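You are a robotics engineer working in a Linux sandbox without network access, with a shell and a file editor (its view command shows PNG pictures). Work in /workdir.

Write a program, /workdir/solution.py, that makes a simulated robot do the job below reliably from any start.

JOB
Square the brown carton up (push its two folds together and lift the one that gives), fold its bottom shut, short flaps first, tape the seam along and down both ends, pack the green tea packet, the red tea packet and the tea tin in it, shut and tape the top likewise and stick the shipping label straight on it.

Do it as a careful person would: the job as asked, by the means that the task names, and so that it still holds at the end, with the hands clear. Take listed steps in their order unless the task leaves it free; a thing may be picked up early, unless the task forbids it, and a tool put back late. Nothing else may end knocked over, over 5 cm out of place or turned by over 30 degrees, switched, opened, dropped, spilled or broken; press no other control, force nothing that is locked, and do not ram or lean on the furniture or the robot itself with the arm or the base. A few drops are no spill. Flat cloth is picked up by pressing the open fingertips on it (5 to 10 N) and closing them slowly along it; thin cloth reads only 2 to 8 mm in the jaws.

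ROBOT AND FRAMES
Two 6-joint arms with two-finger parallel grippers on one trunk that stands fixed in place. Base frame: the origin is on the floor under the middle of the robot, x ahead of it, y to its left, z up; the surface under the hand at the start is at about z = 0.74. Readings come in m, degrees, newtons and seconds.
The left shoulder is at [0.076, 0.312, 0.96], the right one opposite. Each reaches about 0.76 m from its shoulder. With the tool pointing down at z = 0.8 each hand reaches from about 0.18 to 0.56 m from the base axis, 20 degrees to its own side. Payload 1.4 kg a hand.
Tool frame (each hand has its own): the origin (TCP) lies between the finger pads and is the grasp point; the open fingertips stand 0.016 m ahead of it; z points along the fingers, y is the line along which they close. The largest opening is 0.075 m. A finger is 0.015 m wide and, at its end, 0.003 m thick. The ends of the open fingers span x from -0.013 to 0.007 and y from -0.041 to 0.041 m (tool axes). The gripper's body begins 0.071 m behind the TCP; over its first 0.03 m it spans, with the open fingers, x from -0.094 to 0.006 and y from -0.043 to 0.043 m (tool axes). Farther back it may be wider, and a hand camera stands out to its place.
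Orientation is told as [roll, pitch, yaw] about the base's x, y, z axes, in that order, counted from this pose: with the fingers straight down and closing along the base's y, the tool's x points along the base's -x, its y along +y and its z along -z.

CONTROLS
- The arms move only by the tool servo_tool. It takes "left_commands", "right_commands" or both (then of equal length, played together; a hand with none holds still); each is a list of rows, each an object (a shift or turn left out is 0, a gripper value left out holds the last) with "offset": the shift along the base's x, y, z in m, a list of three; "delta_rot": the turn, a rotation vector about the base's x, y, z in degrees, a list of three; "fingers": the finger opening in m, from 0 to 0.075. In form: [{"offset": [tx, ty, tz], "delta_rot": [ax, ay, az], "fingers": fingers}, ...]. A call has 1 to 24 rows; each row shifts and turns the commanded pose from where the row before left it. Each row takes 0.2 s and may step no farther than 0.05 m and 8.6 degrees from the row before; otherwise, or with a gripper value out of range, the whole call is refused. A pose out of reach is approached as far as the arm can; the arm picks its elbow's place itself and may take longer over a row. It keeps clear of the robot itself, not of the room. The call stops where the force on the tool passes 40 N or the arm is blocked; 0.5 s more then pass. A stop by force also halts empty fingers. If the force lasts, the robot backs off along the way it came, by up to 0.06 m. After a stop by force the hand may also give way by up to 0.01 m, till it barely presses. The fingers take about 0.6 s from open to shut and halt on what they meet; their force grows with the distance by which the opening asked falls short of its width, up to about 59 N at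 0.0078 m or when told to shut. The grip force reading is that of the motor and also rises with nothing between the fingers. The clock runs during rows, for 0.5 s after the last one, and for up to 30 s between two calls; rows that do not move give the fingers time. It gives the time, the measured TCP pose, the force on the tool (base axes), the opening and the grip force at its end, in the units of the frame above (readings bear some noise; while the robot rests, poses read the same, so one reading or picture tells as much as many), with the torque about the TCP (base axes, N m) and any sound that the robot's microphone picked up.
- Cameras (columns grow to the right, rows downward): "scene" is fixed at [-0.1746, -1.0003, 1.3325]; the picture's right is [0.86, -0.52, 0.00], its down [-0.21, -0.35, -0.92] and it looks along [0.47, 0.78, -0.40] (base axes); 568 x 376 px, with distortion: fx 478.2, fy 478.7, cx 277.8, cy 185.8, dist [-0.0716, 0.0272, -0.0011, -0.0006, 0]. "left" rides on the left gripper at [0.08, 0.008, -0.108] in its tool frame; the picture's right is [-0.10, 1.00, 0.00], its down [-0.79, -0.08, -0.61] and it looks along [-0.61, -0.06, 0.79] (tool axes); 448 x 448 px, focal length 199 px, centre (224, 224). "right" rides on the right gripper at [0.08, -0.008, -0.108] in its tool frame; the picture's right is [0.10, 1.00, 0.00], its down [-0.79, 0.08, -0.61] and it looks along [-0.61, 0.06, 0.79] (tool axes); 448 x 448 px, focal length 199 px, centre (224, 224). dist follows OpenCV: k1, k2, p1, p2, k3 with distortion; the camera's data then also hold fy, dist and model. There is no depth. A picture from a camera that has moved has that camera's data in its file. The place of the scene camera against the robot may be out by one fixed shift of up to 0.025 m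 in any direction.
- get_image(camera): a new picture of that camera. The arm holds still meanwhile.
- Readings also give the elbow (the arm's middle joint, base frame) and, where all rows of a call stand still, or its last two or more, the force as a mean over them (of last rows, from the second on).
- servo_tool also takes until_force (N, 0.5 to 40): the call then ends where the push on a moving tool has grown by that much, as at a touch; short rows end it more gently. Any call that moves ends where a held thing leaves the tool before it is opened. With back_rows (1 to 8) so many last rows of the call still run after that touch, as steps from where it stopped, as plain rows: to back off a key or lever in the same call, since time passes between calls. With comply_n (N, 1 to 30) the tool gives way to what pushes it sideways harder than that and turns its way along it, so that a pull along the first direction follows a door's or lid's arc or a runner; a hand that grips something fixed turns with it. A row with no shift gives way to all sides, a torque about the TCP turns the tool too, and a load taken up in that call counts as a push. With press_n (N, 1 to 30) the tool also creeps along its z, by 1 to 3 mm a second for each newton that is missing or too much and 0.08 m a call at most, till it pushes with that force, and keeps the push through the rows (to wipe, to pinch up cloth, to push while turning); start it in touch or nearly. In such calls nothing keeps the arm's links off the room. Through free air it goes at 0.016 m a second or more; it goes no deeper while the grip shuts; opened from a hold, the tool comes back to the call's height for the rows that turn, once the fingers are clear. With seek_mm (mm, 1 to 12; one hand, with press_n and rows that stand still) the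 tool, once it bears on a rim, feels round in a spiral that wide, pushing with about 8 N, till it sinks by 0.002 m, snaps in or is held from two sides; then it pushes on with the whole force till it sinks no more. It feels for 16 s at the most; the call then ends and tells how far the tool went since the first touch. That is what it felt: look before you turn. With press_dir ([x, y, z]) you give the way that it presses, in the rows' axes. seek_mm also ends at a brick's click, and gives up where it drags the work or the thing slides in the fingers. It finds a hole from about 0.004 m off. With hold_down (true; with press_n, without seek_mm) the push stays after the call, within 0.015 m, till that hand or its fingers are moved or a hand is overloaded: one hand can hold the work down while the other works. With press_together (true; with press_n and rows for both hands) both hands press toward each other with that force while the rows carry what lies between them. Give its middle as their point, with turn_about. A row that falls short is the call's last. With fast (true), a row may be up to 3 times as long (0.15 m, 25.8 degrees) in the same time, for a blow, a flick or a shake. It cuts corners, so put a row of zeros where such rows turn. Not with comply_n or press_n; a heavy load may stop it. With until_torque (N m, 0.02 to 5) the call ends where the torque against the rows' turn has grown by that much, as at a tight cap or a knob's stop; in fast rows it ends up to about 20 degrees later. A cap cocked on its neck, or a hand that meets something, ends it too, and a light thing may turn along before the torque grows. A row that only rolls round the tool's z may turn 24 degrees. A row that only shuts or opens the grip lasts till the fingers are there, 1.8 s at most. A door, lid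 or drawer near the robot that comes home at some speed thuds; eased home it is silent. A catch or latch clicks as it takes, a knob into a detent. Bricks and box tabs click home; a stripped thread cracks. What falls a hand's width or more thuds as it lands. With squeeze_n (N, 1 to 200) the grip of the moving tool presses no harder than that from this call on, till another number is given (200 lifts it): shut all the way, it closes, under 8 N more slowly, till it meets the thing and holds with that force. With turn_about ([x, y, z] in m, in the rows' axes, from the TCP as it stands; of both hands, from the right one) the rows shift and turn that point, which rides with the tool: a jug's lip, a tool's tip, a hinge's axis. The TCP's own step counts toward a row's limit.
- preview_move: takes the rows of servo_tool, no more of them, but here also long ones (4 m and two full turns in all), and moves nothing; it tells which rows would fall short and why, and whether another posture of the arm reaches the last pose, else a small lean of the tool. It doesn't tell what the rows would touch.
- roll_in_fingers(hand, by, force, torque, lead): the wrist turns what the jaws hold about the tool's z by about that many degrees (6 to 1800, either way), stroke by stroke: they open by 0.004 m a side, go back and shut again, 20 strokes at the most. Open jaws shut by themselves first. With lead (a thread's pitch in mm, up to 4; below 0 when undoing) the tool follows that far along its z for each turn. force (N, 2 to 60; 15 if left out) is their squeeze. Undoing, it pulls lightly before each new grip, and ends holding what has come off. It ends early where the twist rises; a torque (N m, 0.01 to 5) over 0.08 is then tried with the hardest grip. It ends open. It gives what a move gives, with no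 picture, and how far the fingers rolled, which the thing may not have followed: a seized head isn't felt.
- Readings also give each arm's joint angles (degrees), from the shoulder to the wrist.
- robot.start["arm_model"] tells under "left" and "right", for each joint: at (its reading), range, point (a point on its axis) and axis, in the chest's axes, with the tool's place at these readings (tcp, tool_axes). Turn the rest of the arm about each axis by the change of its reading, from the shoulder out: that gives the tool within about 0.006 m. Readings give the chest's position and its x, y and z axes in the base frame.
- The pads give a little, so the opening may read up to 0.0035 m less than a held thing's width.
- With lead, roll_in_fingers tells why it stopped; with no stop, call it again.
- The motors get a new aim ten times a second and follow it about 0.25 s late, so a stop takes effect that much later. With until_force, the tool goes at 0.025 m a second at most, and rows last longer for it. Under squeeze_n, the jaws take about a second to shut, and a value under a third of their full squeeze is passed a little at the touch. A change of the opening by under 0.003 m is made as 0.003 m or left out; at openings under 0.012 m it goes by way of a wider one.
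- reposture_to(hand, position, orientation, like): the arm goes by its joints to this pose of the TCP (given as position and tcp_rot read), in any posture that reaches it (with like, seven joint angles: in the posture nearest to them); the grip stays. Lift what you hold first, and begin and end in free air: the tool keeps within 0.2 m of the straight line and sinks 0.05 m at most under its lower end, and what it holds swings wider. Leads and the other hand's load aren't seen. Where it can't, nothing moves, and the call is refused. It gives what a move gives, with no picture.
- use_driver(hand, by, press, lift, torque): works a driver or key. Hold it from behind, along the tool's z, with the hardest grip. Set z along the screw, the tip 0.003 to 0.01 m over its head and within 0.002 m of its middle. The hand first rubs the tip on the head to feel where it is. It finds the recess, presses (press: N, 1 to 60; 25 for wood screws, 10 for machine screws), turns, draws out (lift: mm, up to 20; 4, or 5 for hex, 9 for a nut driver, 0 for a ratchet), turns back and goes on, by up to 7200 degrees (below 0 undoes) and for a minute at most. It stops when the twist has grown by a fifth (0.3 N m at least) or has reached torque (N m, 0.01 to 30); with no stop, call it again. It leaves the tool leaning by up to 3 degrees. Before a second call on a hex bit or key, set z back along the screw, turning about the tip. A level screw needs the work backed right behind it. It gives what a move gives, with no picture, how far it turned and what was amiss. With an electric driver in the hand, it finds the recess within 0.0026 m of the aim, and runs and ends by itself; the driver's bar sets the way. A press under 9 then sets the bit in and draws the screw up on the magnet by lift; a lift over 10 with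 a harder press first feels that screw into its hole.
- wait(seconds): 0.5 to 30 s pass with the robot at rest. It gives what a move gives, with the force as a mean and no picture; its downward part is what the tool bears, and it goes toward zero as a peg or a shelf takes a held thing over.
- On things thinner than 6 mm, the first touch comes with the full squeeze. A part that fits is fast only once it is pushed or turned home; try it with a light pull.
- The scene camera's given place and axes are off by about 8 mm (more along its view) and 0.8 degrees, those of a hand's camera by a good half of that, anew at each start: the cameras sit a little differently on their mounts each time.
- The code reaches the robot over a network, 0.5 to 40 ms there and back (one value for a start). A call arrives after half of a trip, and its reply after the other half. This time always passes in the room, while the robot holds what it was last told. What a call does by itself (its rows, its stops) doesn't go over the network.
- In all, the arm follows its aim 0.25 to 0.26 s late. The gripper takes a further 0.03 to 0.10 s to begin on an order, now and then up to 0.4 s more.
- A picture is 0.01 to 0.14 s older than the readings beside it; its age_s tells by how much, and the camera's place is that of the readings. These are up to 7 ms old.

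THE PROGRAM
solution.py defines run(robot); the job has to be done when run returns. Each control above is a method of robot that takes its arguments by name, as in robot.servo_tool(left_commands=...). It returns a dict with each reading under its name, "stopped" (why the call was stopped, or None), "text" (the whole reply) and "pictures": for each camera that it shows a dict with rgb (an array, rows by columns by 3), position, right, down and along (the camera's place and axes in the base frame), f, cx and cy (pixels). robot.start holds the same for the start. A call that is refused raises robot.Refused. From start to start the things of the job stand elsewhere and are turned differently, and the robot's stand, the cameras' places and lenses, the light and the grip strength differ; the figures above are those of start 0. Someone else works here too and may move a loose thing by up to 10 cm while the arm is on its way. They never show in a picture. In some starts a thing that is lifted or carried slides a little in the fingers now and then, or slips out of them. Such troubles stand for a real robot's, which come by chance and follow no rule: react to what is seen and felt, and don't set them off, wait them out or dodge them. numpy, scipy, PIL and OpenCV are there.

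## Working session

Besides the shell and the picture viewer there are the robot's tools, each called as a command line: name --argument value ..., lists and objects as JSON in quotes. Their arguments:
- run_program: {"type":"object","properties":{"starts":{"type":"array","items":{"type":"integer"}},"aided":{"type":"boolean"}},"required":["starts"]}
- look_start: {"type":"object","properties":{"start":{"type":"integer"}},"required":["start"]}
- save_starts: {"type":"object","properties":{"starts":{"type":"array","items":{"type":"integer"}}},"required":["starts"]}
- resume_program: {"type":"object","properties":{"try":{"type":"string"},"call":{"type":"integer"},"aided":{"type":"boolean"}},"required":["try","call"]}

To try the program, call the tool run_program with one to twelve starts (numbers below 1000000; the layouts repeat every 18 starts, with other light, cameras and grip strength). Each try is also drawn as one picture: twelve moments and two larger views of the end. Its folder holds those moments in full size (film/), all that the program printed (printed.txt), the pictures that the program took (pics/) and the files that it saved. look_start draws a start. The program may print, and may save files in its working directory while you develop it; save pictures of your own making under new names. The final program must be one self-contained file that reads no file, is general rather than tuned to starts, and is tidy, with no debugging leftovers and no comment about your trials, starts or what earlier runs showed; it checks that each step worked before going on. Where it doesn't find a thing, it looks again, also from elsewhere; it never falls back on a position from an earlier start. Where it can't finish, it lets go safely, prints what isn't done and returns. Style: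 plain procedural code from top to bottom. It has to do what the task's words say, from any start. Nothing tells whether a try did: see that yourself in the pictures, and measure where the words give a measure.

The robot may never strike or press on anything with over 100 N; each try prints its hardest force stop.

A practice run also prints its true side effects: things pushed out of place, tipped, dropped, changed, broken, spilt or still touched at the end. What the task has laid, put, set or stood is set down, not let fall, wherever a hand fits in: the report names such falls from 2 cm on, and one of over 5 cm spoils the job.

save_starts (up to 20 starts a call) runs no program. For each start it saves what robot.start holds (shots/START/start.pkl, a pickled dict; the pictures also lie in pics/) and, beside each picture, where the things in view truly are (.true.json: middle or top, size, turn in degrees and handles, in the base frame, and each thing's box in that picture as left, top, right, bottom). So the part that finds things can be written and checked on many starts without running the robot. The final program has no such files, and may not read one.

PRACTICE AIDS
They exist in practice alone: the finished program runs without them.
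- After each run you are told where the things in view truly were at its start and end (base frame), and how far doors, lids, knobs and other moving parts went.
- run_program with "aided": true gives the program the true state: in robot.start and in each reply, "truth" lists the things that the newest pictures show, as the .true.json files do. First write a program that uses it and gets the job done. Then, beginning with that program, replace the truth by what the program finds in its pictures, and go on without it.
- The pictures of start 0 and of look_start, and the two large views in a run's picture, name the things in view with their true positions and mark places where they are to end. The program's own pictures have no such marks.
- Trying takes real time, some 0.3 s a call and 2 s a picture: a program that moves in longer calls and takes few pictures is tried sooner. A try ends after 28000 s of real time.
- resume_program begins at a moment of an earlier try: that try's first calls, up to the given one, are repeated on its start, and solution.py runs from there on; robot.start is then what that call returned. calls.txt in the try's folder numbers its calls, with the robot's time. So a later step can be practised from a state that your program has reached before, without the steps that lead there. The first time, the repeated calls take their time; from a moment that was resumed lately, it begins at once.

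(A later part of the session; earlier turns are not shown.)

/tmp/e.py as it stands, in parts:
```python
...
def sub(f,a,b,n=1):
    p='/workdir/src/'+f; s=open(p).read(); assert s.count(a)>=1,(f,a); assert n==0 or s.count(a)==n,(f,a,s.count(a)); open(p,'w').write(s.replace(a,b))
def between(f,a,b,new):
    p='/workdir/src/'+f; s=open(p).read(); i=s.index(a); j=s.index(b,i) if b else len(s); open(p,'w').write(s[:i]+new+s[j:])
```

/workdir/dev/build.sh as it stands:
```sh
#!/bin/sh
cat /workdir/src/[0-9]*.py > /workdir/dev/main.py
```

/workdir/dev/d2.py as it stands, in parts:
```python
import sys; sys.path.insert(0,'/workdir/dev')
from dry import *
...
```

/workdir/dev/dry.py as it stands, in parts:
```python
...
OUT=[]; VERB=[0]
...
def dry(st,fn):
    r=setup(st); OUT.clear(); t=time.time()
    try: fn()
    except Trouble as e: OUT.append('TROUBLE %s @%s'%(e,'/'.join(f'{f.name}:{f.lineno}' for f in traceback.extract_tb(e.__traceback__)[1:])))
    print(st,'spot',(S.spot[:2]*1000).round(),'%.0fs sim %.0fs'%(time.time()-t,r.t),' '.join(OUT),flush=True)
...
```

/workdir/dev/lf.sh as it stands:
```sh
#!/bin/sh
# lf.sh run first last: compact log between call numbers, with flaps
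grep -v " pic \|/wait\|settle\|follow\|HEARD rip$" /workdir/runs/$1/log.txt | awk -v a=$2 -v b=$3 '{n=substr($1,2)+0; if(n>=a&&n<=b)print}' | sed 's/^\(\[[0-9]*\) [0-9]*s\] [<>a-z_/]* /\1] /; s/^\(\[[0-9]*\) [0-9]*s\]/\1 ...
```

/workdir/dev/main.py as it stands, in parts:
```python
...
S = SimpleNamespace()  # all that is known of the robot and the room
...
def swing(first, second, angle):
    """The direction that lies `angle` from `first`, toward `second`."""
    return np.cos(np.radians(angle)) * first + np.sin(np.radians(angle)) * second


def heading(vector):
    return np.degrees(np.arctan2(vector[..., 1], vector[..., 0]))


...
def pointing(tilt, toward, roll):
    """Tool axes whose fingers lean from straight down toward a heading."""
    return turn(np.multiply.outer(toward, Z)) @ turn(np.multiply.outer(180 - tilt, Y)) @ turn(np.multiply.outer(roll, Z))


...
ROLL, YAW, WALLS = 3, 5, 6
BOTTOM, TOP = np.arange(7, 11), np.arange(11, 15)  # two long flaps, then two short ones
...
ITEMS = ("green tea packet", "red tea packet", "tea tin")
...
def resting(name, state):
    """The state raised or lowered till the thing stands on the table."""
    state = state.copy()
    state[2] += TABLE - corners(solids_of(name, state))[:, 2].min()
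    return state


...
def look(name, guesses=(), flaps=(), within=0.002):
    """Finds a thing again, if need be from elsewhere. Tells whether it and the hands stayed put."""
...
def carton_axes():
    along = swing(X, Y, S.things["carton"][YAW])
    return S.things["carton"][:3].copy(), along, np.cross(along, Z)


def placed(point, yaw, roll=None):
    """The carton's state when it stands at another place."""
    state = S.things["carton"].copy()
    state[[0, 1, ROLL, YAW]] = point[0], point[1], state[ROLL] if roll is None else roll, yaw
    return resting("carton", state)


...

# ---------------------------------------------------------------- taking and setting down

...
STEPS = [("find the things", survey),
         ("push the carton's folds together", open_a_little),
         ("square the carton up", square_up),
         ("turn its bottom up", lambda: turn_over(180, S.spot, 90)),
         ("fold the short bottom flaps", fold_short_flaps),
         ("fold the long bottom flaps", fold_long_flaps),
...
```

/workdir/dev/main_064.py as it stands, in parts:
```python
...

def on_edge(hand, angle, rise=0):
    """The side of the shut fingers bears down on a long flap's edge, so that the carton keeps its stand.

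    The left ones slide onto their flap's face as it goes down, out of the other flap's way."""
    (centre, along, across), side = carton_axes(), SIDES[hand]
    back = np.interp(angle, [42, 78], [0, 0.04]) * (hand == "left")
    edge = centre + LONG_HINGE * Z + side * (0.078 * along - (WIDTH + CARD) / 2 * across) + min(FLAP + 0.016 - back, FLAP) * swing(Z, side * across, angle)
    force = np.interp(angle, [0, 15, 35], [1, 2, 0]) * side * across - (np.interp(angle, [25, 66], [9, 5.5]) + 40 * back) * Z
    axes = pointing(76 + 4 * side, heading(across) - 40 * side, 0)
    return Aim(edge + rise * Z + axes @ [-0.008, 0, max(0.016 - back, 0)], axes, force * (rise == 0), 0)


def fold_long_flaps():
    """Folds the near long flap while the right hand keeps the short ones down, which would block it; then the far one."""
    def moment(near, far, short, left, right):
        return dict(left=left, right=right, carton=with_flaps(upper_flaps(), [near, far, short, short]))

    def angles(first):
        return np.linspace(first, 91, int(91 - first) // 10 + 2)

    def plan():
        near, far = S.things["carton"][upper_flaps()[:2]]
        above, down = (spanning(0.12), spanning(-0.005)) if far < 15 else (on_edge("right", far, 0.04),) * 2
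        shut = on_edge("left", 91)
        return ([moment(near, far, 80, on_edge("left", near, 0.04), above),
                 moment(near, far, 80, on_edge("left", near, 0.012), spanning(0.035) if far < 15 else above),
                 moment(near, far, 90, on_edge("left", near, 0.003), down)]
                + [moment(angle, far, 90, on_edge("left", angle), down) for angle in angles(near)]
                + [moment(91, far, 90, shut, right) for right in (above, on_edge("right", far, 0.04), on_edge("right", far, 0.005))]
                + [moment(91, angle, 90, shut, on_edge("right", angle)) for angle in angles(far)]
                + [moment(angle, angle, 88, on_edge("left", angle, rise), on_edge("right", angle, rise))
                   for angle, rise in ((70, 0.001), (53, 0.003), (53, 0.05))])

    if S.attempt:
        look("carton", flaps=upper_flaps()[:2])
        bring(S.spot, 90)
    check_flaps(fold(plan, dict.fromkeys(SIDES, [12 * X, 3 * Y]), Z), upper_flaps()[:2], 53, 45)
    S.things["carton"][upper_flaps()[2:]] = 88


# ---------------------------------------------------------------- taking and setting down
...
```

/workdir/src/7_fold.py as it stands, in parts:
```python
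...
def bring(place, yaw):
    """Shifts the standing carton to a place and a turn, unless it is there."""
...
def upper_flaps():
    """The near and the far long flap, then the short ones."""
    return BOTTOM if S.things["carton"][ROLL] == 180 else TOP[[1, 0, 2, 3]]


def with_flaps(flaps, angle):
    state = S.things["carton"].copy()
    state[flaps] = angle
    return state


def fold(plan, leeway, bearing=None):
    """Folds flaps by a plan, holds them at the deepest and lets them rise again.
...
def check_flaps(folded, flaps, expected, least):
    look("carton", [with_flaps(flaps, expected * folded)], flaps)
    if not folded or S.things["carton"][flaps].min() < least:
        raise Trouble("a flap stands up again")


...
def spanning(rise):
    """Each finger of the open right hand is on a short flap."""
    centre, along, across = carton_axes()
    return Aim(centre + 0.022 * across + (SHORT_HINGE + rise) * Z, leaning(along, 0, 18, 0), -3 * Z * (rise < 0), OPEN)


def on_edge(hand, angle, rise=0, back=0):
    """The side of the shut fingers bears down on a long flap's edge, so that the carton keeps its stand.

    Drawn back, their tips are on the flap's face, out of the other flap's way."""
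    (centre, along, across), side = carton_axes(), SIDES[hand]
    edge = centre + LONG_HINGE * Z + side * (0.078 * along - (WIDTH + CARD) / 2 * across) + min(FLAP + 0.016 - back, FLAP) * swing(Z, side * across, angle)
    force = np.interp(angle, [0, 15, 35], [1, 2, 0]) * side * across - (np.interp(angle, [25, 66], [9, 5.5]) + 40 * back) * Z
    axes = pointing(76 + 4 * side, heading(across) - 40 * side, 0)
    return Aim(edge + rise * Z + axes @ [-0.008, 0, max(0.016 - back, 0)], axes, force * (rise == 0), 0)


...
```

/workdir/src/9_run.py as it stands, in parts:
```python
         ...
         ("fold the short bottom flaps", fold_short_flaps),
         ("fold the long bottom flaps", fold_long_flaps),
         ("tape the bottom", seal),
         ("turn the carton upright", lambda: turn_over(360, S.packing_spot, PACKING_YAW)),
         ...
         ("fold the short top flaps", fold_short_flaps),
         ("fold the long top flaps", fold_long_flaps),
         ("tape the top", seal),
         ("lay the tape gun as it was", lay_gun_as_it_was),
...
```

```bash
cd /workdir && cat src/4_motion.py
```

```text
# ---------------------------------------------------------------- moving

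def send(paths, openings, options):
    """Makes one call out of the first rows of joint angles. Gives how many of them it got through."""
    paths = {hand: np.vstack([S.sent[hand], path[:24]]) for hand, path in paths.items()}
    parts, commands = 1, {}
    for hand, path in paths.items():
        _, tcp, axes = arm(hand, path, NOMINAL)
        length = np.maximum(np.linalg.norm(np.diff(tcp, axis=0), axis=1) / 0.045, np.linalg.norm(turn_between(axes[:-1], axes[1:]), axis=1) / 8)
        parts = np.maximum(parts, np.ceil(length).astype(int))
    times = np.concatenate([k + np.linspace(0, 1, count + 1)[1:] for k, count in enumerate(parts)])[:24]
    for hand, path in paths.items():
        rows = np.array([np.interp(np.r_[0, times], np.arange(len(path)), column) for column in path.T]).T
        _, tcp, axes = arm(hand, rows, NOMINAL)
        commands[hand + "_commands"] = [{"offset": shift.tolist(), "delta_rot": twist.tolist()}
                                        for shift, twist in zip(np.diff(tcp, axis=0), turn_between(axes[:-1], axes[1:]))]
        for row, time in zip(commands[hand + "_commands"], times):
            opening = openings[hand][int(np.ceil(time)) - 1]
            if opening is not None:
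                row["fingers"] = S.opening[hand] = float(opening)
        S.sent[hand] = rows[-1]
    S.reply = S.robot.servo_tool(**commands, **options)
    S.heard += str(S.reply.get("heard") or "")
    if S.reply["stopped"]:
        S.sent.update({hand: read_joints(hand) for hand in paths})
        row = re.search(r"row (\d+)", S.reply["stopped"])
        times = np.r_[0, times][:int(row[1]) if row else 1]
    return int(times[-1])


def play(paths, openings, **options):
    """Sends the arms along rows of joint angles. Gives why they were stopped, or None."""
    rows = {hand: [] for hand in paths}
    for hand, path in paths.items():
        for joints in path:
            S.trend[hand] = np.clip(S.trend[hand] + (joints - S.joints[hand]) / 0.8, -1, 1)
            S.joints[hand] = joints
            rows[hand].append(joints + FRICTION_LAG * S.trend[hand])
    done, stopped = 0, None
    while done < len(path) and not stopped:
        done += send({hand: rows[hand][done:] for hand in paths}, {hand: openings[hand][done:] for hand in paths}, options)
        stopped = S.reply["stopped"]
        check_grips()
        if stopped and "held thing" in stopped:
            stopped = None  # the fingers only came off the carton
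    if stopped:
        for hand in paths:
            resume_from_reading(hand)
    return stopped


def check_grips():
    """Notes where the carried things are now. One that has slipped out lies below that place."""
    for hand, name in list(S.carried.items()):
        S.things[name] = state_of(*where(hand))
        if S.reply[hand + "_finger_gap"] < GRIPPED[name] - 0.01:
            S.things[name][2:5] = GUN_HEIGHT if name == "tape gun" else BOARD_TOP, 0, 0
            forget_load(hand)
            raise Trouble(f"the {name} slipped out of the fingers")


def forget_load(hand):
    S.carried.pop(hand, None)
    S.load[hand] = np.zeros((0, 4))


def resume_from_reading(hand):
    S.sent[hand] = S.joints[hand] = read_joints(hand)
    S.bias[hand], S.trend[hand], S.aim[hand] = np.zeros(6), np.zeros(6), Aim(*where(hand))


def loaded(hand, joints, forces):
    """The joint angles to ask for so that the working point bears with these forces."""
    points = tool_at(hand, joints[:, None] + 0.01 * np.eye(7, 6))[0]
    torques = np.einsum("njk,nk->nj", (points[:, :6] - points[:, 6:]) / np.radians(0.01), forces)
    return joints + np.degrees(torques / STIFFNESS)


def move(*moments, step=0.025, stoppable=False, **options):
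    """Leads the hands in straight lines through the aims of the moments.

    A moment is a dict with an aim for each moving hand and, where that changes, the carton's state."""
    legs = {hand: [S.aim[hand]] + [moment[hand] for moment in moments] for hand in SIDES if hand in moments[0]}
    counts = 1
    for leg in legs.values():
        counts = np.maximum(counts, [int(max(np.linalg.norm(b.point - a.point) / step, np.linalg.norm(b.force - a.force) / 3,
                                             np.linalg.norm(turn_between(a.axes, b.axes)) / min(7, 400 * step)) + 0.99)
                                     for a, b in zip(leg, leg[1:])])
    rows, openings = {}, {}
    for hand, leg in legs.items():
        points, axes, forces, openings[hand] = [], [], [], []
        for a, b, count in zip(leg, leg[1:], counts):
            share = np.linspace(0, 1, count + 1)[1:, None]
            points.append(a.point + share * (b.point - a.point))
            axes.append(turn(share * turn_between(a.axes, b.axes)) @ a.axes)
            forces.append(a.force + share * (b.force - a.force))
            openings[hand] += [b.opening] * count
        joints, spare = joints_for(hand, np.vstack(points), np.vstack(axes))
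        if spare.min() < -2:
            raise Trouble(f"the {hand} hand cannot reach")
        rows[hand] = np.clip(loaded(hand, joints, np.vstack(forces)) + S.bias[hand], LOWEST - 5 * np.eye(6)[2], HIGHEST)
    S.aim.update({hand: leg[-1]._replace(opening=None) for hand, leg in legs.items()})
    S.push.update({hand: leg[-1].force for hand, leg in legs.items()})
    stopped = play(rows, openings, **options)
    if "carton" in moments[-1]:
        S.things["carton"] = moments[-1]["carton"].copy()
    if stopped and not stoppable:
        raise Trouble(f"the arm was stopped: {stopped}")
    return stopped


def use(hand, point=FINGERTIP, frame=EYE):
    """Makes another point and other axes of the tool the ones that aims refer to."""
    old_point, old_frame = S.tool[hand]
    axes = S.aim[hand].axes @ old_frame.T
    S.aim[hand] = S.aim[hand]._replace(point=S.aim[hand].point + axes @ (point - old_point), axes=axes @ frame)
    S.tool[hand] = point, frame


def shifted(hand, shift, force=0 * Z, opening=None):
    return Aim(S.aim[hand].point + shift, S.aim[hand].axes, force, opening)


def withdraw(hands, length):
    """Draws hands back along their fingers, and toward the robot where they would not reach."""
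    moment = {}
    for hand in hands:
        point, axes = S.aim[hand][:2]
        ends = point - length * axes @ S.tool[hand][1][2] + np.linspace(0, 0.6, 7)[:, None] * length * unit((FEET[hand] - point) * [1, 1, 0])
        moment[hand] = Aim(ends[np.argmax(np.minimum(joints_for(hand, ends, np.array([axes] * 7))[1], 3))], axes)
    move(moment)


def trim(hands, gain=0.8, bearing=None):
    """Corrects for how far the hands are off their aims, but not in a direction where they bear."""
    for hand in hands:
        point, axes = S.aim[hand][:2]
        if bearing is not None:
            point = point + bearing * ((where(hand)[0] - point) @ bearing)
        S.bias[hand] = np.clip(S.bias[hand] + gain * (joints_for(hand, point, axes)[0] - read_joints(hand)), -6, 6)


def lag(hand):
    return np.linalg.norm(where(hand)[0] - S.aim[hand].point)


def settle(*hands):
    """Brings hands that are in free air onto their aims."""
    for _ in range(3):
        if max(map(lag, hands)) < 0.0015:
            break
        trim(hands)
        move({hand: S.aim[hand] for hand in hands})


def creep(hand, aim, stride=0.02, near_enough=0):
    """Leads a hand straight to its aim in short strides, and gives up where something is in the way."""
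    start, way = S.aim[hand], aim.point - S.aim[hand].point
    count = int(np.linalg.norm(way) / stride) + 1
    for share in np.arange(1, count + 1) / count:
        axes = turn(share * turn_between(start.axes, aim.axes)) @ start.axes
        move({hand: Aim(start.point + share * way, axes, aim.force * (share == 1))}, step=0.01)
        point = where(hand)[0]
        if lag(hand) > 0.006 and (aim.point - point) @ unit(way) < near_enough:
            return
        if (S.aim[hand].point - point) @ unit(way) > 0.012 or lag(hand) > 0.025:
            raise Trouble(f"something is in the {hand} hand's way")
        trim([hand], 0.7, unit(way))


def grip(hand, opening, **options):
    """Opens or shuts the fingers and gives the gap that they reach."""
    play({hand: [S.joints[hand]] * 4}, {hand: [opening] * 4}, **options)
    return S.reply[hand + "_finger_gap"]


def wait(seconds):
    parts = int(np.ceil(seconds / 30))
    for _ in range(parts):
        S.reply = S.robot.wait(seconds=seconds / parts)


def room(without=()):
    """What the arms keep clear of: the table, what stands behind the work, and the things."""
    lean = turn(20 * Y)
    back = Solid(np.array([S.far, 0, TABLE]) + 0.5 * lean[:, 0], lean, (0.5, 2, 2))
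    return [box((0, -2, 0), (2, 2, TABLE)), back] + S.unknown + ROBOT_BODY[1:] + all_solids(list(without) + list(S.carried.values()))


def freedom(hand, joints, solids, opening=None):
    """How far an arm at these joint angles is from the solids and from the other arm."""
    balls = arm_balls(hand, joints, opening)
    plinth = clearance(balls[..., :-11, :], ROBOT_BODY[:1]).min(-1)
    return np.minimum(np.minimum(clearance(balls, solids).min(-1), plinth), arms_gap(balls, arm_balls(OTHER[hand], read_joints(OTHER[hand]))))


def route(hand, goal, opening):
    """A short smooth way in joint angles that keeps clear of everything, or None."""
    start, solids, random = read_joints(hand), room(), np.random.default_rng(0)
    opening = max(opening or 0, S.opening[hand])
    share = np.linspace(0, 1, 33)[:, None]
    blend = np.hstack([(1 - share) ** 3, 3 * share * (1 - share) ** 2, 3 * share ** 2 * (1 - share), share ** 3])
    ends = freedom(hand, np.array([start, goal]), solids, opening) - 0.004
    needed = np.minimum(0.03, np.minimum(ends[0] + 0.2 * share[:, 0] ** 1.5, ends[1] + 0.2 * (1 - share[:, 0]) ** 1.5))
    controls = np.linspace(start, goal, 4)[None]
    for attempt in range(30):
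        ways = blend @ controls
        lack = np.maximum(needed - freedom(hand, ways, solids, opening), 0).sum(1)
        lack += np.maximum(np.maximum(LOWEST - ways, ways - HIGHEST).max((1, 2)) - 2, 0) / 100
        best = np.argmin(lack * 1e4 + np.linalg.norm(np.diff(ways, axis=1), axis=2).sum(1))
        if lack[best] == 0:
            return ways[best]
        controls = controls[best] + random.normal(size=(24, 4, 6)) * [[0], [1], [1], [0]] * random.uniform(0, 25, (24, 1, 1))
        controls[0] = np.linalg.lstsq(blend, ways[best], rcond=None)[0]
    return None


def travel(moment):
    """Takes the hands through free air to their aims, one after the other."""
    aims = {hand: moment[hand] for hand in SIDES if hand in moment}
    waiting = dict(aims)
    for k, hand in enumerate(list(aims) * 3):
        if hand not in waiting:
            continue
        other, (goal, spare) = OTHER[hand], joints_for(hand, *aims[hand][:2])
        if spare < -2:
            raise Trouble(f"the {hand} hand cannot reach")
        taken = arms_gap(arm_balls(hand, goal, aims[hand].opening), arm_balls(other, read_joints(other))) < 0.002
        way = None if taken else route(hand, goal, aims[hand].opening)
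        if way is not None:
            follow(hand, way, waiting.pop(hand).opening)
        elif (k > 0 or other not in aims) and not S.push[other].any():
            park(other)
            waiting |= {other: aims[other]} if other in aims else {}
    if waiting:
        raise Trouble("no free way for the arm")


def follow(hand, way, opening=None):
    speed = 5 if hand in S.carried else 7
    length = np.r_[0, np.cumsum(np.abs(np.diff(way, axis=0)).max(1) + 1e-6)]
    marks = length[-1] * (1 - np.cos(np.linspace(0, np.pi, int(1.3 * length[-1] / speed) + 3)[1:])) / 2
    rows = np.array([np.interp(marks, length, column) for column in way.T]).T
    S.bias[hand], S.aim[hand] = np.zeros(6), Aim(*tool_at(hand, way[-1]))
    stopped = play({hand: rows}, {hand: [opening] * len(rows)})
    if not stopped and lag(hand) > 0.012 and S.carried.get(hand) != "tape gun":
        S.sent[hand] = S.joints[hand] = read_joints(hand)  # a row that fell short has shifted the commanded pose
        stopped = play({hand: np.linspace(S.joints[hand], way[-1], 4)[1:]}, {hand: [None] * 3})
    if stopped:
        raise Trouble(f"the arm was stopped: {stopped}")


def park(hand):
    """Draws an arm back to its own side."""
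    way = route(hand, np.array([SIDES[hand] * 15, -25, 105, 60, 90, 0]), None)
    if way is None:
        raise Trouble("no free way for the arm")
    follow(hand, way)


def adapt(moments, leeway, tools=None, without=()):
    """Turns the hands about their fingertips as little as reach and room ask for, through all moments.

    `leeway` gives for each hand the turns (in its axes) that cost 1 each. Gives the cost and the tools."""
    tools = {hand: S.tool[hand] if hand in S.carried else (FINGERTIP, EYE) for hand in leeway} | (tools or {})
    solids = room(["carton", *without]) + ROBOT_BODY[:1]
    cartons = [solids_of("carton", moment.get("carton")) for moment in moments]
    columns = np.cumsum([0] + [len(turns) for turns in leeway.values()])

    def tool_for(hand, shares):
        twist = np.broadcast_to(EYE, (len(shares), 3, 3))
        for share, vector in zip(shares.T, leeway[hand]):
            twist = turn(-share[:, None] * vector) @ twist
        return FINGERTIP + twist @ (tools[hand][0] - FINGERTIP), twist @ tools[hand][1]

    def cost(trials):
        total, balls = (trials ** 2).sum(1), {}
        for hand, first, last in zip(leeway, columns, columns[1:]):
            point, frame = tool_for(hand, trials[:, first:last])
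            opening = S.opening[hand]
            for k, moment in enumerate(moments):
                if hand in moment:
                    opening = opening if moment[hand].opening is None else moment[hand].opening
                    axes = moment[hand].axes @ np.swapaxes(frame, 1, 2)
                    joints, spare = solve(hand, moment[hand].point - apply(axes, point), axes)
                    balls[hand, k] = arm_balls(hand, joints, opening)
                    gap = clearance(balls[hand, k][:, TIP_BALLS:len(hand_balls(0))], cartons[k] + solids).min(1)
                    gap = np.minimum(gap, clearance(balls[hand, k][:, -11:], cartons[k] + solids[:-1]).min(1) - 0.01)
                    gap = np.minimum(gap, clearance(balls[hand, k][:, 2:TIP_BALLS], solids[1:]).min(1) + 0.006)
                    if (OTHER[hand], k) in balls:
                        gap = np.minimum(gap, arms_gap(balls[hand, k], balls[OTHER[hand], k]) + 0.002)
                    total += (np.maximum(8 - spare, 0) / 2) ** 2 + (np.maximum(0.008 - gap, 0) / 0.003) ** 2
        return total

    random, best = np.random.default_rng(0), np.zeros((1, columns[-1]))
    for scale in (1, 1, 0.7, 0.5, 0.35, 0.25, 0.15, 0.1):
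        if not columns[-1] or cost(best[:1])[0] < 0.3:
            break
        spread = scale * random.normal(size=(120, columns[-1])) * (random.random((120, columns[-1])) < 0.7)
        trials = np.vstack([best, best[random.integers(len(best), size=120)] + spread])
        best = trials[np.argsort(cost(trials))[:5]]
    return cost(best[:1])[0], {hand: tuple(part[0] for part in tool_for(hand, best[:1, first:last]))
                               for hand, first, last in zip(leeway, columns, columns[1:])}


def turn_hands(moments, leeway, tools=None, without=()):
    for hand, tool in adapt(moments, leeway, tools, without)[1].items():
        use(hand, *tool)


def face(hand, target, distance, near=None, slant=Z):
    """Takes a hand's camera to where it sees the target from about a slant, with joint angles near the given ones."""
    random, near = np.random.default_rng(0), read_joints(hand) if near is None else near
    tilt, toward, roll, stretch = random.uniform([0, -180, -180, 0.75], [65, 180, 180, 1.25], (12000, 4)).T
    sight = pointing(tilt, toward, roll)
    axes, aslant = sight @ turn(7 * Y), np.degrees(np.arccos(-sight[:, :, 2] @ unit(slant)))
    joints, spare = solve(hand, target - apply(axes, S.mount[hand][0] + (distance * stretch)[:, None] * unit(Z - 0.12 * X)), axes)
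    cost = (((joints - near) / [30, 40, 40, 40, 40, 50]) ** 2).sum(1) + ((stretch - 1) / 0.15) ** 2 + 1000 * (spare < 5)
    cost += (aslant / (40 if slant is Z else 12)) ** 4
    best = np.argsort(cost)[:300]
    cost = cost[best] + 1000 * np.maximum(0.04 - freedom(hand, joints[best], room()), 0)
    travel({hand: Aim(*tool_at(hand, joints[best[cost.argmin()]]))})


def glance(hand, target, distance, near=None):
    face(hand, target, distance, near)
    wait(0.5)
    return snap(hand)


def back_off():
    """Takes the hands out of touch: first against the way they pushed, then up."""
    for step in ("sideways", "up", "up"):
        paths = {}
        for hand in SIDES:
            resume_from_reading(hand)
            if step == "sideways":
                ways = [-0.015 * unit(S.push[hand] * [1, 1, 0] + 1e-6 * Z)]
            else:
                ways = [0.05 * unit(Z * rise - reading(hand)[1][:, 2]) for rise in (20, 1, 0.2)]
            if freedom(hand, S.joints[hand], room()) < 0.03 and (step == "up" or S.push[hand][:2].any()):
                joints, spare = joints_for(hand, S.aim[hand].point + ways, np.array([S.aim[hand].axes] * len(ways)))
                best = np.argmax(np.minimum(freedom(hand, joints, room()), 0) + np.minimum(spare, 0) - 0.01 * np.arange(len(ways)))
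                paths[hand] = np.linspace(S.joints[hand], np.clip(joints[best], LOWEST, HIGHEST), 6)[1:]
        if paths:
            play(paths, {hand: [None] * 5 for hand in paths})
    for hand in SIDES:
        resume_from_reading(hand)
        S.push[hand] = 0 * Z
```

```bash
cd /workdir && sh dev/lf.sh 062_start31 203 230 n 175 | cut -c1-175; echo; sh dev/lf.sh 062_start18 296 312 n 175 | cut -c1-175; grep -n "^def approach" -A28 src/5_survey.py src/6_square.py | cut -d- -f3- | cut -c1-170
```

```text
[203] l [-1 -1 1]/1 [0 0 2] r [-4 -2 -2]/1 [-1 0 3] g75 (377 -195 866) r180 y93.0 w87.4 
[204] l [3 1 0]/1 [-1 2 10] r [-3 -2 -4]/1 [2 1 3] g75 (377 -194 866) r180 y92.8 w87.4 
[205] l [1 1 1]/1 [-3 3 9] r [-1 0 -4]/0 [1 0 2] g75 (379 -194 866) r180 y92.9 w87.5 
[206] l [1 0 1]/1 [-3 4 10] r [1 1 -4]/0 [2 0 2] g75 (381 -194 866) r180 y92.9 w87.5 
[207] l [-1 -1 3]/0 [-4 4 11] r [2 1 -4]/1 [3 0 3] g75 (382 -194 866) r180 y92.9 w87.8 
[208] l [0 -1 5]/0 [-2 3 9] r [2 0 -4]/1 [4 2 2] g75 (381 -194 866) r180 y93.0 w87.9 
[209] l [0 -1 5]/0 [-1 2 9] r [0 0 -3]/0 [-3 -1 2] g75 (379 -195 866) r180 y92.9 w87.9 
[210] l [0 -1 7]/0 [0 2 7] r [-1 0 -3]/0 [0 0 1] g75 (378 -195 866) r180 y93.0 w87.9 
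[211] l [1 -1 6]/0 [0 0 6] r [-2 0 -4]/0 [1 0 1] g75 (377 -195 866) r180 y93.1 w87.7 
[212] l [0 0 7]/0 [2 -3 6] r [-1 -1 -4]/0 [2 2 2] g75 (377 -195 866) r180 y93.6 w87.4 
[213] l [0 -1 6]/0 [2 -2 6] r [-1 0 -4]/0 [-1 0 2] g75 (377 -194 866) r180 y93.4 w87.4 
[214] l [0 2 2]/1 [1 -1 6] r [-1 1 -4]/1 [0 1 2] g75 (376 -192 866) r180 y94.4 w87.4 
[215] l [2 3 0]/1 [6 -4 1] r [2 2 -2]/1 [-1 1 4] g75 (365 -184 866) r180 y94.2 w87.4 
[216] l [2 3 0]/1 [2 0 4] r [7 1 0]/2 [-3 -1 -2] g75 (365 -184 866) r180 y94.2 w87.4 
[217] l [1 2 0]/1 [0 4 4] r [-1 -3 -4]/1 [-1 1 1] (365 -184 866) r180 y94.1 w87.4 
[218] l [1 1 0]/0 [0 3 7] r [-1 1 1]/0 [0 0 2] (364 -185 866) r180 y94.3 w87.4 
[219] l [0 0 0]/0 [0 4 6] r [1 -1 -2]/0 [0 0 11] (364 -186 866) r180 y94.3 w87.6 
[220] l [0 0 0]/0 [0 4 7] r [3 -1 -1]/1 [3 0 9] (364 -186 866) r180 y94.3 w87.6 
[221] l [-1 0 0]/0 [-1 4 8] r [2 -2 1]/1 [1 2 8] (363 -186 866) r180 y94.1 w87.7 
[222] l [-1 -1 0]/0 [0 5 5] r [3 -1 3]/1 [4 0 8] (362 -186 866) r180 y94.1 w87.9 
[223] l [-1 -1 0]/0 [-1 5 5] r [1 0 4]/1 [2 -1 10] (362 -186 866) r180 y94.1 w88.1 
[224] l [0 -1 0]/0 [0 2 6] r [1 0 6]/0 [0 -1 8] (363 -186 866) r180 y94.1 w88.1 
[225] l [1 0 0]/0 [3 2 4] r [-1 0 4]/1 [-2 -3 8] (364 -186 866) r180 y94.1 w88.1 
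[226] l [0 0 0]/0 [4 -3 4] r [-3 1 1]/2 [0 -1 6] (364 -185 866) r180 y94.3 w88.1 
[227] l [0 0 0]/0 [1 1 5] r [-2 2 1]/0 [0 0 6] (364 -185 866) r180 y94.3 w88.1 
[228] l [1 0 0]/0 [3 1 3] r [3 3 11]/3 [-4 -3 14] (365 -185 866) r180 y94.6 w88.1 
[229] l [1 0 0]/0 [6 -2 2] r [4 3 19]/4 [-6 0 19] (366 -185 866) r180 y94.7 w88.0 
[230] l [0 0 0]/0 [3 0 4] r [5 1 23]/3 [-1 2 10] (365 -185 866) r180 y94.7 w88.0 

[296] l [1 0 10]/1 [2 -2 6] r [-1 0 0]/0 [0 1 6] g75 (419 -100 866) r180 y94.0 w87.4 
[297] l [-1 1 5]/1 [3 -3 5] r [-1 1 1]/1 [-5 -2 2] g75 (416 -99 866) r180 y95.4 w87.4 
[298] l [0 0 4]/1 [3 -2 2] r [0 3 1]/1 [0 2 4] g75 (410 -97 866) r180 y98.7 w87.4 
[299] l [-4 0 0]/1 [-1 0 6] r [5 2 4]/1 [-5 -3 -2] g75 (412 -96 866) r180 y98.4 w87.4 
[300] l [-2 -1 0]/1 [0 0 5] r [-3 -4 -2]/1 [1 1 2] (412 -96 866) r180 y98.4 w87.4 
[301] l [0 0 0]/0 [0 2 6] r [-2 0 1]/0 [0 0 2] (412 -96 866) r180 y98.4 w87.4 
[302] l [1 1 0]/0 [-2 1 5] r [3 0 1]/2 [-1 0 12] (412 -96 866) r180 y98.4 w87.4 
[303] l [1 0 0]/0 [1 -1 4] r [3 0 3]/1 [3 -1 8] (411 -96 866) r180 y98.6 w87.4 
[304] l [1 1 0]/0 [0 -1 4] r [3 -2 4]/1 [4 1 11] (408 -97 866) r180 y98.4 w87.4 
[305] l [-2 -1 -1]/0 [1 -1 4] r [3 -2 7]/1 [4 -1 10] (405 -97 866) r180 y98.6 w87.4 
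[306] l [0 1 -1]/0 [-2 2 6] r [6 -1 11]/2 [2 -1 10] (405 -97 866) r180 y98.6 w87.4 
[307] l [1 1 -1]/0 [-2 0 6] r [6 -2 14]/2 [2 -3 9] (406 -97 866) r180 y98.4 w87.4 
[308] l [1 0 -1]/0 [2 0 2] r [5 -1 17]/1 [0 -3 8] (408 -96 866) r180 y98.7 w87.7 
[309] l [1 1 -1]/0 [2 -1 5] r [-3 1 11]/1 [4 -2 4] (408 -93 866) r180 y98.9 w89.3 
[310] l [1 0 0]/0 [1 0 2] r [-3 2 8]/2 [0 -1 6] (409 -93 866) r180 y99.0 w89.4 
[311] l [0 0 -1]/0 [4 0 0] r [2 4 15]/1 [0 -2 8] (408 -93 866) r180 y99.1 w89.4 
[312] l [0 0 -1]/0 [2 -1 3] r [7 4 23]/3 [0 -2 10] (409 -93 866) r180 y99.2 w89.4 
src/5_survey.py:204:def approach(plan, leeway, name="carton", tools=None, within=0.002):
    """Takes the hands to the first moment of a plan, and plans anew by a last look from there."""
    for attempt in range(4):
        moments = plan()
        turn_hands(moments, leeway, tools, [name] if name in GRIPPED else [])
        travel(moments[0])
        if look(name, within=within * (1 + attempt)):
            return plan()
    raise Trouble(f"the {name} does not stay where it is")
```

```bash
cd /workdir && cat > /tmp/ed.py <<'EOF'
import sys; sys.path.insert(0,'/workdir/dev')
from e import *
between('7_fold.py','def on_edge(','# ---------------------------------------------------------------- taking', '''@@''') if 0 else None
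s=open('/workdir/src/7_fold.py').read()
a=s.index('def on_edge(')
tail=s[a:]
print(repr(tail[-200:]))
new='''def on_edge(hand, angle, rise=0):
    """The side of the shut fingers bears down on a long flap's edge, so that the carton keeps its stand."""
    (centre, along, across), side = carton_axes(), SIDES[hand]
    edge = centre + LONG_HINGE * Z + side * (0.078 * along - (WIDTH + CARD) / 2 * across) + FLAP * swing(Z, side * across, angle)
    force = np.interp(angle, [0, 15, 35], [1, 2, 0]) * side * across - np.interp(angle, [25, 66], [9, 5.5]) * Z
    axes = pointing(76 + 4 * side, heading(across) - 40 * side, 0)
    return Aim(edge + rise * Z + axes @ [-0.008, 0, 0.016], axes, force * (rise == 0), 0)


def on_near_flap(angle, rise=0):
    """The left fingertips are on the near long flap's face, out of the far one's way."""
    point, axes = on_edge("left", angle, rise)[:2]
    point = point - 0.016 * axes[:, 2] - 0.02 * swing(Z, carton_axes()[2], angle)
    return Aim(point, axes, -np.interp(angle, [50, 91], [1, 7]) * Z * (rise == 0), 0)


def long_flaps(near, far, short, left, right):
    return dict(left=left, right=right, carton=with_flaps(upper_flaps(), [near, far, short, short]))


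def shutting(first):
    return np.linspace(first, 91, int(91 - first) // 10 + 2)


def fold_long_flap(plan, flaps):
    if S.attempt:
        look("carton", flaps=upper_flaps()[:2])
        bring(S.spot, 90)
    check_flaps(fold(plan, dict.fromkeys(SIDES, [12 * X, 3 * Y]), Z), flaps, 53, 45)
    S.things["carton"][upper_flaps()[2:]] = 88


def fold_near_flap():
    """Folds the near long flap while the right hand keeps the short ones down, which would block it."""
    def plan():
        near, far = S.things["carton"][upper_flaps()[:2]]
        stages = ([(near, 80, 0.04, 0.12), (near, 80, 0.012, 0.035), (near, 90, 0.003, -0.005)]
                  + [(angle, 90, 0, -0.005) for angle in shutting(near)]
                  + [(70, 90, 0.001, -0.005), (53, 90, 0.003, 0.005), (53, 88, 0.05, 0.12)])
        return [long_flaps(angle, far, short, on_edge("left", angle, left), spanning(right)) for angle, short, left, right in stages]

    fold_long_flap(plan, upper_flaps()[:1])


def fold_far_flap():
    """Folds the far long flap while the left hand keeps the near one down."""
    def plan():
        near, far = S.things["carton"][upper_flaps()[:2]]
        stages = ([(near, far, 0.05, 0.05), (near, far, 0.012, 0.03)] + [(angle, far, 0, 0.015) for angle in shutting(near)]
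                  + [(91, far, 0, 0.005)] + [(91, angle, 0, 0) for angle in shutting(far)]
                  + [(70, 70, 0.001, 0.001), (53, 53, 0.003, 0.003), (53, 53, 0.05, 0.05)])
        return [long_flaps(first, second, 90, on_near_flap(first, left), on_edge("right", second, right)) for first, second, left, right in stages]

    fold_long_flap(plan, upper_flaps()[:2])


'''
open('/workdir/src/7_fold.py','w').write(s[:a]+new)
sub('9_run.py','''         ("fold the long bottom flaps", fold_long_flaps),
''','''         ("fold the near long bottom flap", fold_near_flap),
         ("fold the far long bottom flap", fold_far_flap),
''')
sub('9_run.py','''         ("fold the long top flaps", fold_long_flaps),
''','''         ("fold the near long top flap", fold_near_flap),
         ("fold the far long top flap", fold_far_flap),
''')
EOF
cat dev/e.py; python /tmp/ed.py; cat dev/d2.py | head -70; cat dev/all.sh dev/f.sh
```

```text
import re
def sub(f,a,b,n=1):
    p='/workdir/src/'+f; s=open(p).read(); assert s.count(a)>=1,(f,a); assert n==0 or s.count(a)==n,(f,a,s.count(a)); open(p,'w').write(s.replace(a,b))
def between(f,a,b,new):
    p='/workdir/src/'+f; s=open(p).read(); i=s.index(a); j=s.index(b,i) if b else len(s); open(p,'w').write(s[:i]+new+s[j:])
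'", flaps=upper_flaps()[:2])\n        bring(S.spot, 90)\n    check_flaps(fold(plan, dict.fromkeys(SIDES, [12 * X, 3 * Y]), Z), upper_flaps()[:2], 53, 45)\n    S.things["carton"][upper_flaps()[2:]] = 88\n\n\n'
import sys; sys.path.insert(0,'/workdir/dev')
from dry import *
import os
A,B=map(int,os.environ.get('K','1,99').split(','))
def f():
    if A>2: S.things['carton'][WALLS]=90; S.things['carton']=placed(S.spot if A<8 else S.packing_spot,90 if A<8 else 100,90 if A==3 else 180 if A<8 else 360)
    if A>4: S.things['carton'][BOTTOM[2:]]=88
    if A>5: S.things['carton'][BOTTOM[:2]]=53 if A==6 else 90
    if A==7: S.things['carton'][YAW]=122
    if A>10:
        for n in ITEMS: S.things[n][:2]=S.spot[:2]
    if A>11: S.things['carton'][TOP[2:]]=88
    if A>12: S.things['carton'][TOP[:2]]=53 if A==13 else 90
    if A>13: S.things["carton"][YAW]=122; S.things["carton"][:2]=S.taping_spot[:2]
    S.things['carton']=resting('carton',S.things['carton'])
    for k,(n,s) in enumerate(STEPS):
        if A<=k<=B: OUT.append('#%d'%k); s()
for st in map(int,sys.argv[1:]): dry(st,f)
#!/bin/sh
sh /workdir/dev/build.sh; (python $1 0 1 2 3 4 5 6 7 16 > /tmp/o1 2>&1 &  python $1 8 9 10 11 12 13 14 15 17 > /tmp/o2 2>&1; wait); cat /tmp/o1 /tmp/o2 | cut -c1-${2:-260}
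sed 's/#[0-9]* \(#\)/\1/g; s/#[0-9]* \(#\)/\1/g;s/#[0-9]* \(#\)/\1/g; s/#[0-9]* \(#\)/\1/g; s/ [0-9]*s sim [0-9]*s//; s/ #[0-9]*$//'
```

```bash
cd /workdir && cat > dev/d2.py <<'EOF'
import sys; sys.path.insert(0,'/workdir/dev')
from dry import *
import os
A,B=map(int,os.environ.get('K','1,99').split(','))
def f():
    if A>2: S.things['carton'][WALLS]=90; S.things['carton']=placed(S.spot if A<9 else S.packing_spot,90 if A<9 else 100,90 if A==3 else 180 if A<9 else 360)
    if A>4: S.things['carton'][BOTTOM[2:]]=88
    if A>5: S.things['carton'][BOTTOM[0]]=53
    if A>6: S.things['carton'][BOTTOM[:2]]=53 if A==7 else 90
    if A==8: S.things['carton'][YAW]=122
    if A>11:
        for n in ITEMS: S.things[n][:2]=S.spot[:2]
    if A>12: S.things['carton'][TOP[2:]]=88
    if A>13: S.things['carton'][TOP[1]]=53
    if A>14: S.things['carton'][TOP[:2]]=53 if A==15 else 90
    if A>15: S.things["carton"][YAW]=122; S.things["carton"][:2]=S.taping_spot[:2]
    S.things['carton']=resting('carton',S.things['carton'])
    for k,(n,s) in enumerate(STEPS):
        if A<=k<=B: OUT.append('#%d'%k); s()
for st in map(int,sys.argv[1:]): dry(st,f)
EOF
K=5,6 sh dev/all.sh dev/d2.py 300 | sh dev/f.sh
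```

```text
0 spot [420. -96.]
1 spot [ 420. -197.]
2 spot [420. -93.]
3 spot [ 420. -186.]
4 spot [ 480. -297.] #5 fold:c6{}
5 spot [ 420. -103.]
6 spot [ 420. -246.]
7 spot [ 370. -141.]
16 spot [414. -97.]
8 spot [ 420. -103.]
9 spot [ 425. -229.]
10 spot [ 412. -166.]
11 spot [ 424. -148.]
12 spot [ 420. -195.]
13 spot [ 382. -191.]
14 spot [ 439. -161.]
15 spot [ 420. -143.]
17 spot [ 419. -111.]
```

resume_program --try "064_start48" --call 220 --aided true

```text
start 48: the program ran to its end; ended at 570 s after 150 calls; force stops 0; side effects: none; picture: runs/066_start48/film.png
truly, at the start (base frame, m): brown carton middle [0.446, -0.209, 0.742], turned -84.0 degrees; tea packet middle [0.32, 0.141, 0.768], turned -86.0 degrees; brown carton inside top [0.401, -0.213, 0.818], turned -84.0 degrees; tea packet middle [0.33, -0.021, 0.768], turned -86.0 degrees; tea tin middle [0.325, 0.06, 0.768], turned -86.0 degrees; shipping label middle [0.495, 0.07, 0.823], turned -86.0 degrees; parts board middle [0.425, 0.066, 0.744], turned -86.0 degrees; label feeder middle [0.521, 0.072, 0.785], turned -86.0 degrees; brown carton left bottom flap middle [0.358, -0.187, 0.748], turned to 0.0 degrees (shut 90.0, open 0.0); brown carton front bottom flap middle [0.357, -0.218, 0.742], turned to 0.0 degrees (shut 90.0, open 0.0); tea towel middle [0.429, 0.296, 0.768], its own corners [[0.437, 0.395, 0.749], [0.537, 0.352, 0.745], [0.493, 0.296, 0.775], [0.313, 0.304, 0.745]], 17% lying open; brown carton left wall middle [0.442, -0.179, 0.748], turned to 2.0 degrees (shut 90.0, open 0.0); washing tub middle [0.446, 0.315, 0.77], turned -90.0 degrees; brown carton back bottom flap middle [0.373, -0.367, 0.751], turned to 0.0 degrees (shut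 90.0, open 0.0); brown carton left top flap middle [0.527, -0.17, 0.748], turned to 0.0 degrees (shut 90.0, open 0.0); brown carton right bottom flap middle [0.38, -0.396, 0.744], turned to -0.0 degrees (shut 90.0, open 0.0)
truly, at the end (base frame, m): brown carton middle [0.397, -0.171, 0.866], turned -104.0 degrees; tea packet middle [0.321, 0.141, 0.768], turned -86.0 degrees; tea packet middle [0.331, -0.021, 0.768], turned -86.0 degrees; tea tin middle [0.326, 0.06, 0.768], turned -86.0 degrees; shipping label middle [0.496, 0.071, 0.823], turned -86.0 degrees; brown carton front bottom flap middle [0.427, -0.178, 0.941], turned to 52.2 degrees (shut 90.0, open 0.0); brown carton left bottom flap middle [0.486, -0.125, 0.914], turned to 88.8 degrees (shut 90.0, open 0.0); brown carton back bottom flap middle [0.546, -0.214, 0.955], turned to -1.5 degrees (shut 90.0, open 0.0); brown carton right bottom flap middle [0.456, -0.259, 0.916], turned to 85.2 degrees (shut 90.0, open 0.0); brown carton left wall middle [0.496, -0.088, 0.866], turned to 87.4 degrees (shut 90.0, open 0.0); brown carton right wall middle [0.446, -0.296, 0.866], turned to 87.4 degrees (shut 90.0, open 0.0); brown carton back wall middle [0.545, -0.213, 0.866], turned to 92.6 degrees (shut 90.0, open 0.0); brown carton front top flap middle [0.397, -0.171, 0.778], turned to -0.1 degrees (shut 90.0, open 0.0); brown carton back top flap middle [0.544, -0.213, 0.778], turned to 0.9 degrees (shut 90.0, open 0.0); brown carton right top flap middle [0.446, -0.296, 0.782], turned to 0.0 degrees (shut 90.0, open 0.0); parts board middle [0.425, 0.066, 0.744], turned -86.0 degrees
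truly, parts that move: brown carton left bottom flap turns from 90 (shut) to 0 (open) degrees: 0 at the start, 0 to 102.1 on the way, 88.8 at the end; brown carton front bottom flap turns from 90 (shut) to 0 (open) degrees: 0 at the start, 0 to 90.7 on the way, 52.2 at the end; brown carton left wall turns from 90 (shut) to 0 (open) degrees: 2 at the start, 2 to 89 on the way, 87.4 at the end; brown carton back bottom flap turns from 90 (shut) to 0 (open) degrees: 0 at the start, -1.5 to 0 on the way, -1.5 at the end; brown carton left top flap turns from 90 (shut) to 0 (open) degrees: 0 at the start, 0 to 0 on the way, -0 at the end; brown carton right bottom flap turns from 90 (shut) to 0 (open) degrees: -0 at the start, -0 to 102 on the way, 85.2 at the end; brown carton right wall turns from 90 (shut) to 0 (open) degrees: 89 at the start, 87.4 to 89 on the way, 87.4 at the end; brown carton back wall turns from 90 (shut) to 0 (open) degrees: 91 at the start, 91 to 92.6 on the way, 92.6 at the end
Could not fold the far long bottom flap: a flap stands up again.
Could not fold the far long bottom flap: a flap stands up again.
Could not fold the far long bottom flap: a flap stands up again.
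```

```bash
cd /workdir; sed -n 18,62p runs/066_start48/log.txt | cut -c1-200 | sed 's/fold_[a-z_]*flap\///g'
```

```text
[235 427s] near_flap/fold/move l e=[0 0 4]/1 F=[-3  3 10] g0 r e=[ 2  0 -3]/0 F=[4 1 2] g75 (438 -204 866) r180 p0 y92.6 w89.0 [23 -0 102 102|-4 5 nan 0]
[236 428s] near_flap/fold/move l e=[ 0 -1  6]/0 F=[-2  2  9] g0 r e=[ 0 -1 -3]/0 F=[4 1 2] g75 (436 -204 866) r180 p0 y92.5 w89.0 [33 -0 102 102|-2 4 nan 0]
[237 429s] near_flap/fold/move l e=[ 1 -2  6]/0 F=[0 1 8] g0 r e=[ 0  0 -4]/0 F=[-4 -1 -1] g75 (436 -204 866) r180 p0 y92.6 w89.0 [43 -0 102 102|-2 4 nan 0]
[238 430s] near_flap/fold/move l e=[ 0 -1  7]/0 F=[-1  2  8] g0 r e=[-1  0 -3]/0 F=[-4 -1  0] g75 (434 -204 866) r180 p0 y92.8 w88.7 [52 -0 101 101|-0 2 nan 0]
[239 430s] near_flap/fold/move l e=[ 1 -1  6]/0 F=[0 0 6] g0 r e=[-1  0 -3]/0 F=[-4 -1 -1] g75 (434 -204 866) r180 p0 y93.0 w88.5 [62 -1 101 101|0 1 nan 0]
[240 431s] near_flap/fold/move l e=[0 1 3]/1 F=[1 0 6] g0 r e=[ 1  0 -2]/0 F=[-6 -1  0] g75 (434 -204 867) r180 p0 y94.0 w87.5 [74 -1 100 100|2 -0 nan 0]
[241 432s] near_flap/fold/move l e=[0 1 2]/1 F=[ 2 -2  5] g0 r e=[ 0  0 -2]/0 F=[-2 -1  3] g75 (433 -204 867) r180 p0 y94.1 w87.4 [84 -2 100 100|2 -0 nan 0]
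[242 432s] near_flap/fold/move l e=[0 1 4]/1 F=[-2  2  8] g0 r e=[ 2  1 -1]/0 F=[0 0 2] g75 (435 -203 866) r180 p0 y94.5 w87.4 [91 -2 100 100|1 1 nan 0]
[243 433s] near_flap/fold/move l e=[0 1 4]/1 F=[-4  4  8] g0 r e=[ 2  0 -2]/0 F=[3 0 4] g75 (435 -203 866) r180 p0 y94.4 w87.7 [91 -2 100 100|0 1 nan 0]
[244 434s] near_flap/fold/move l e=[ 0 -1  4]/0 F=[-3  4  8] g0 r e=[ 2  0 -2]/1 F=[-4  0  0] g75 (436 -204 866) r180 p0 y94.6 w88.1 [91 -2 100 100|0 2 nan 0]
[245 449s] near_flap/fold/wait (436 -204 866) r180 p0 y94.4 w88.3 [91 -2 100 100|0 2 nan 0]
[246 453s] near_flap/fold/move l e=[ 0  1 -1]/1 F=[ 0  0 -2] g0 r e=[ 1 -1  1]/1 F=[-5 -2 -3] g75 (435 -204 866) r180 p0 y94.6 w88.0 [53 -1 89 86|1 1 nan 0]
[247 454s] ld_long_flap/check_flaps/look/wait (435 -204 866) r180 p0 y94.6 w88.0 [53 -1 89 86|1 1 nan 0]
[248] pic scene
[249] pic left
[250] pic right
[250 454s] ##   look carton 0.6 slr 0.49 (428 -203 865) r180 p0 y94.9 w87.6 [50 0 88 88|0 0 0 0] TRUE (435 -204 866) r180 p0 y94.6 w88.0 [53 -1 89 86|1 1 nan 0] cpu1
[251 456s]  (435 -204 866) r180 p0 y94.6 w88.0 [53 -1 89 86|1 1 nan 0]
[251 456s] ## === step 6 fold the far long bottom flap
[252 460s] g_flap/fold/approach/travel/follow l e=[ 0  0 -3]/1 F=[ 3 -4  0] g0 (435 -204 866) r180 p0 y94.6 w88.0 [53 -1 89 86|1 1 nan 0]
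[253 464s] g_flap/fold/approach/travel/follow r e=[-1  0 -2]/0 F=[1 0 1] g0 (435 -204 866) r180 p0 y94.6 w88.0 [53 -1 89 86|1 1 nan 0]
[254 465s] _long_flap/fold/approach/look/wait (435 -204 866) r180 p0 y94.6 w88.0 [53 -1 89 86|1 1 nan 0]
[255] pic scene
[256] pic left
[257] pic right
[257 465s] ##   look carton 0.8 slr 0.48 (428 -203 865) r180 p0 y94.8 w88.2 [50 0 88 88|0 0 0 0] TRUE (435 -204 866) r180 p0 y94.6 w88.0 [53 -1 89 86|1 nan nan 0] cpu1
[258 467s] _far_flap/fold/move l e=[ 0  2 -5]/1 F=[0 1 2] g0 r e=[-2 -1 -1]/0 F=[0 1 2] g0 (435 -204 866) r180 p0 y94.6 w88.0 [53 -1 89 86|1 nan nan 0]
[259 468s] ap/fold/settle/move l e=[1 0 1]/1 F=[-1  1  1] g0 r e=[0 0 1]/1 F=[-2  2  1] g0 (435 -204 866) r180 p0 y94.6 w88.0 [53 -1 89 86|1 nan nan 0]
[260 469s] _far_flap/fold/move l e=[ 0  0 -1]/0 F=[0 0 2] g0 r e=[ 0  0 -1]/0 F=[0 0 1] g0 (439 -200 866) r180 p0 y92.4 w88.0 [54 -1 89 86|1 nan nan 0]
[261 469s] _far_flap/fold/move l e=[-3  0 -4]/1 F=[-1  0  2] g0 r e=[1 0 1]/0 F=[-2 -1 -1] g0 (447 -195 866) r180 p0 y88.1 w88.0 [54 -1 89 86|1 nan nan 0]
[262 470s] _far_flap/fold/move l e=[ -3   2 -12]/2 F=[ 0 -1  2] g0 r e=[2 0 1]/0 F=[-3  1  0] g0 (463 -192 866) r180 p0 y82.5 w88.0 [54 -1 89 86|1 nan nan 0]
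[263 471s] _far_flap/fold/move l e=[ -1   1 -10]/1 F=[-2  0  4] g0 r e=[ 0 -1  0]/0 F=[ 0  0 -1] g0 (471 -193 866) r180 p0 y81.0 w88.0 [53 -1 89 86|-1 nan nan 0]
[264 472s] _far_flap/fold/move l e=[ 1 -2 -4]/2 F=[-1  2  6] g0 r e=[ 0 -1 -1]/1 F=[-4  1 -2] g0 (474 -195 866) r180 p0 y80.7 w88.0 [53 -1 89 86|-2 nan nan 0]
[265 473s] _far_flap/fold/move l e=[ 1 -3  2]/2 F=[-4  3  8] g0 r e=[-1  0 -3]/1 F=[ 1 -1  0] g0 (475 -196 866) r180 p0 y80.8 w88.0 [53 -1 89 86|-3 nan nan 0]
[266 473s] _far_flap/fold/move l e=[ 0 -3  4]/1 F=[0 0 4] g0 r e=[-1 -1  1]/0 F=[0 0 3] g0 (475 -196 866) r180 p0 y80.8 w88.0 [53 -1 89 86|-3 nan nan 0]
[267 475s] _far_flap/fold/move l e=[ 0 -2  3]/0 F=[ 1 -2  3] g0 r e=[-11  -2 -26]/6 F=[-1  0  1] g0 (474 -195 866) r180 p0 y80.7 w88.0 [53 -1 89 86|-1 nan nan 0]
[268 476s] _flap/fold/back_off r e=[14  0 -3]/1 F=[-4  0 -2] g0 (474 -195 866) r180 p0 y80.7 w88.0 [53 -1 89 86|-1 nan nan 0]
[269 478s] _flap/fold/back_off l e=[-8 14 18]/7 F=[ 0  0 -2] g0 r e=[-2 -1 48]/0 F=[ 0  1 -3] g0 (471 -196 866) r180 p0 y80.0 w87.7 [52 -2 89 85|-0 nan nan 0]
[270 479s] _flap/fold/back_off l e=[-2  2 50]/0 F=[-1  0 -2] g0 r e=[-1 -2 50]/1 F=[ 0  1 -2] g0 (471 -196 866) r180 p0 y80.0 w87.7 [52 -2 89 85|-0 nan nan 0]
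[271 480s] ld_long_flap/check_flaps/look/wait (471 -196 866) r180 p0 y80.0 w87.7 [52 -2 89 85|-0 nan nan 0]
[272] pic scene
[273] pic left
[274] pic right
[274 480s] ##   look carton 0.7 slr 0.46 (463 -197 865) r180 p0 y79.9 w87.5 [51 -1 90 90|0 0 0 0] TRUE (471 -196 866) r180 p0 y80.0 w87.7 [52 -2 89 85|-0 1 nan 0] cpu2
[274 480s] ## PRINT Could not fold the far long bottom flap: a flap stands up again.
```

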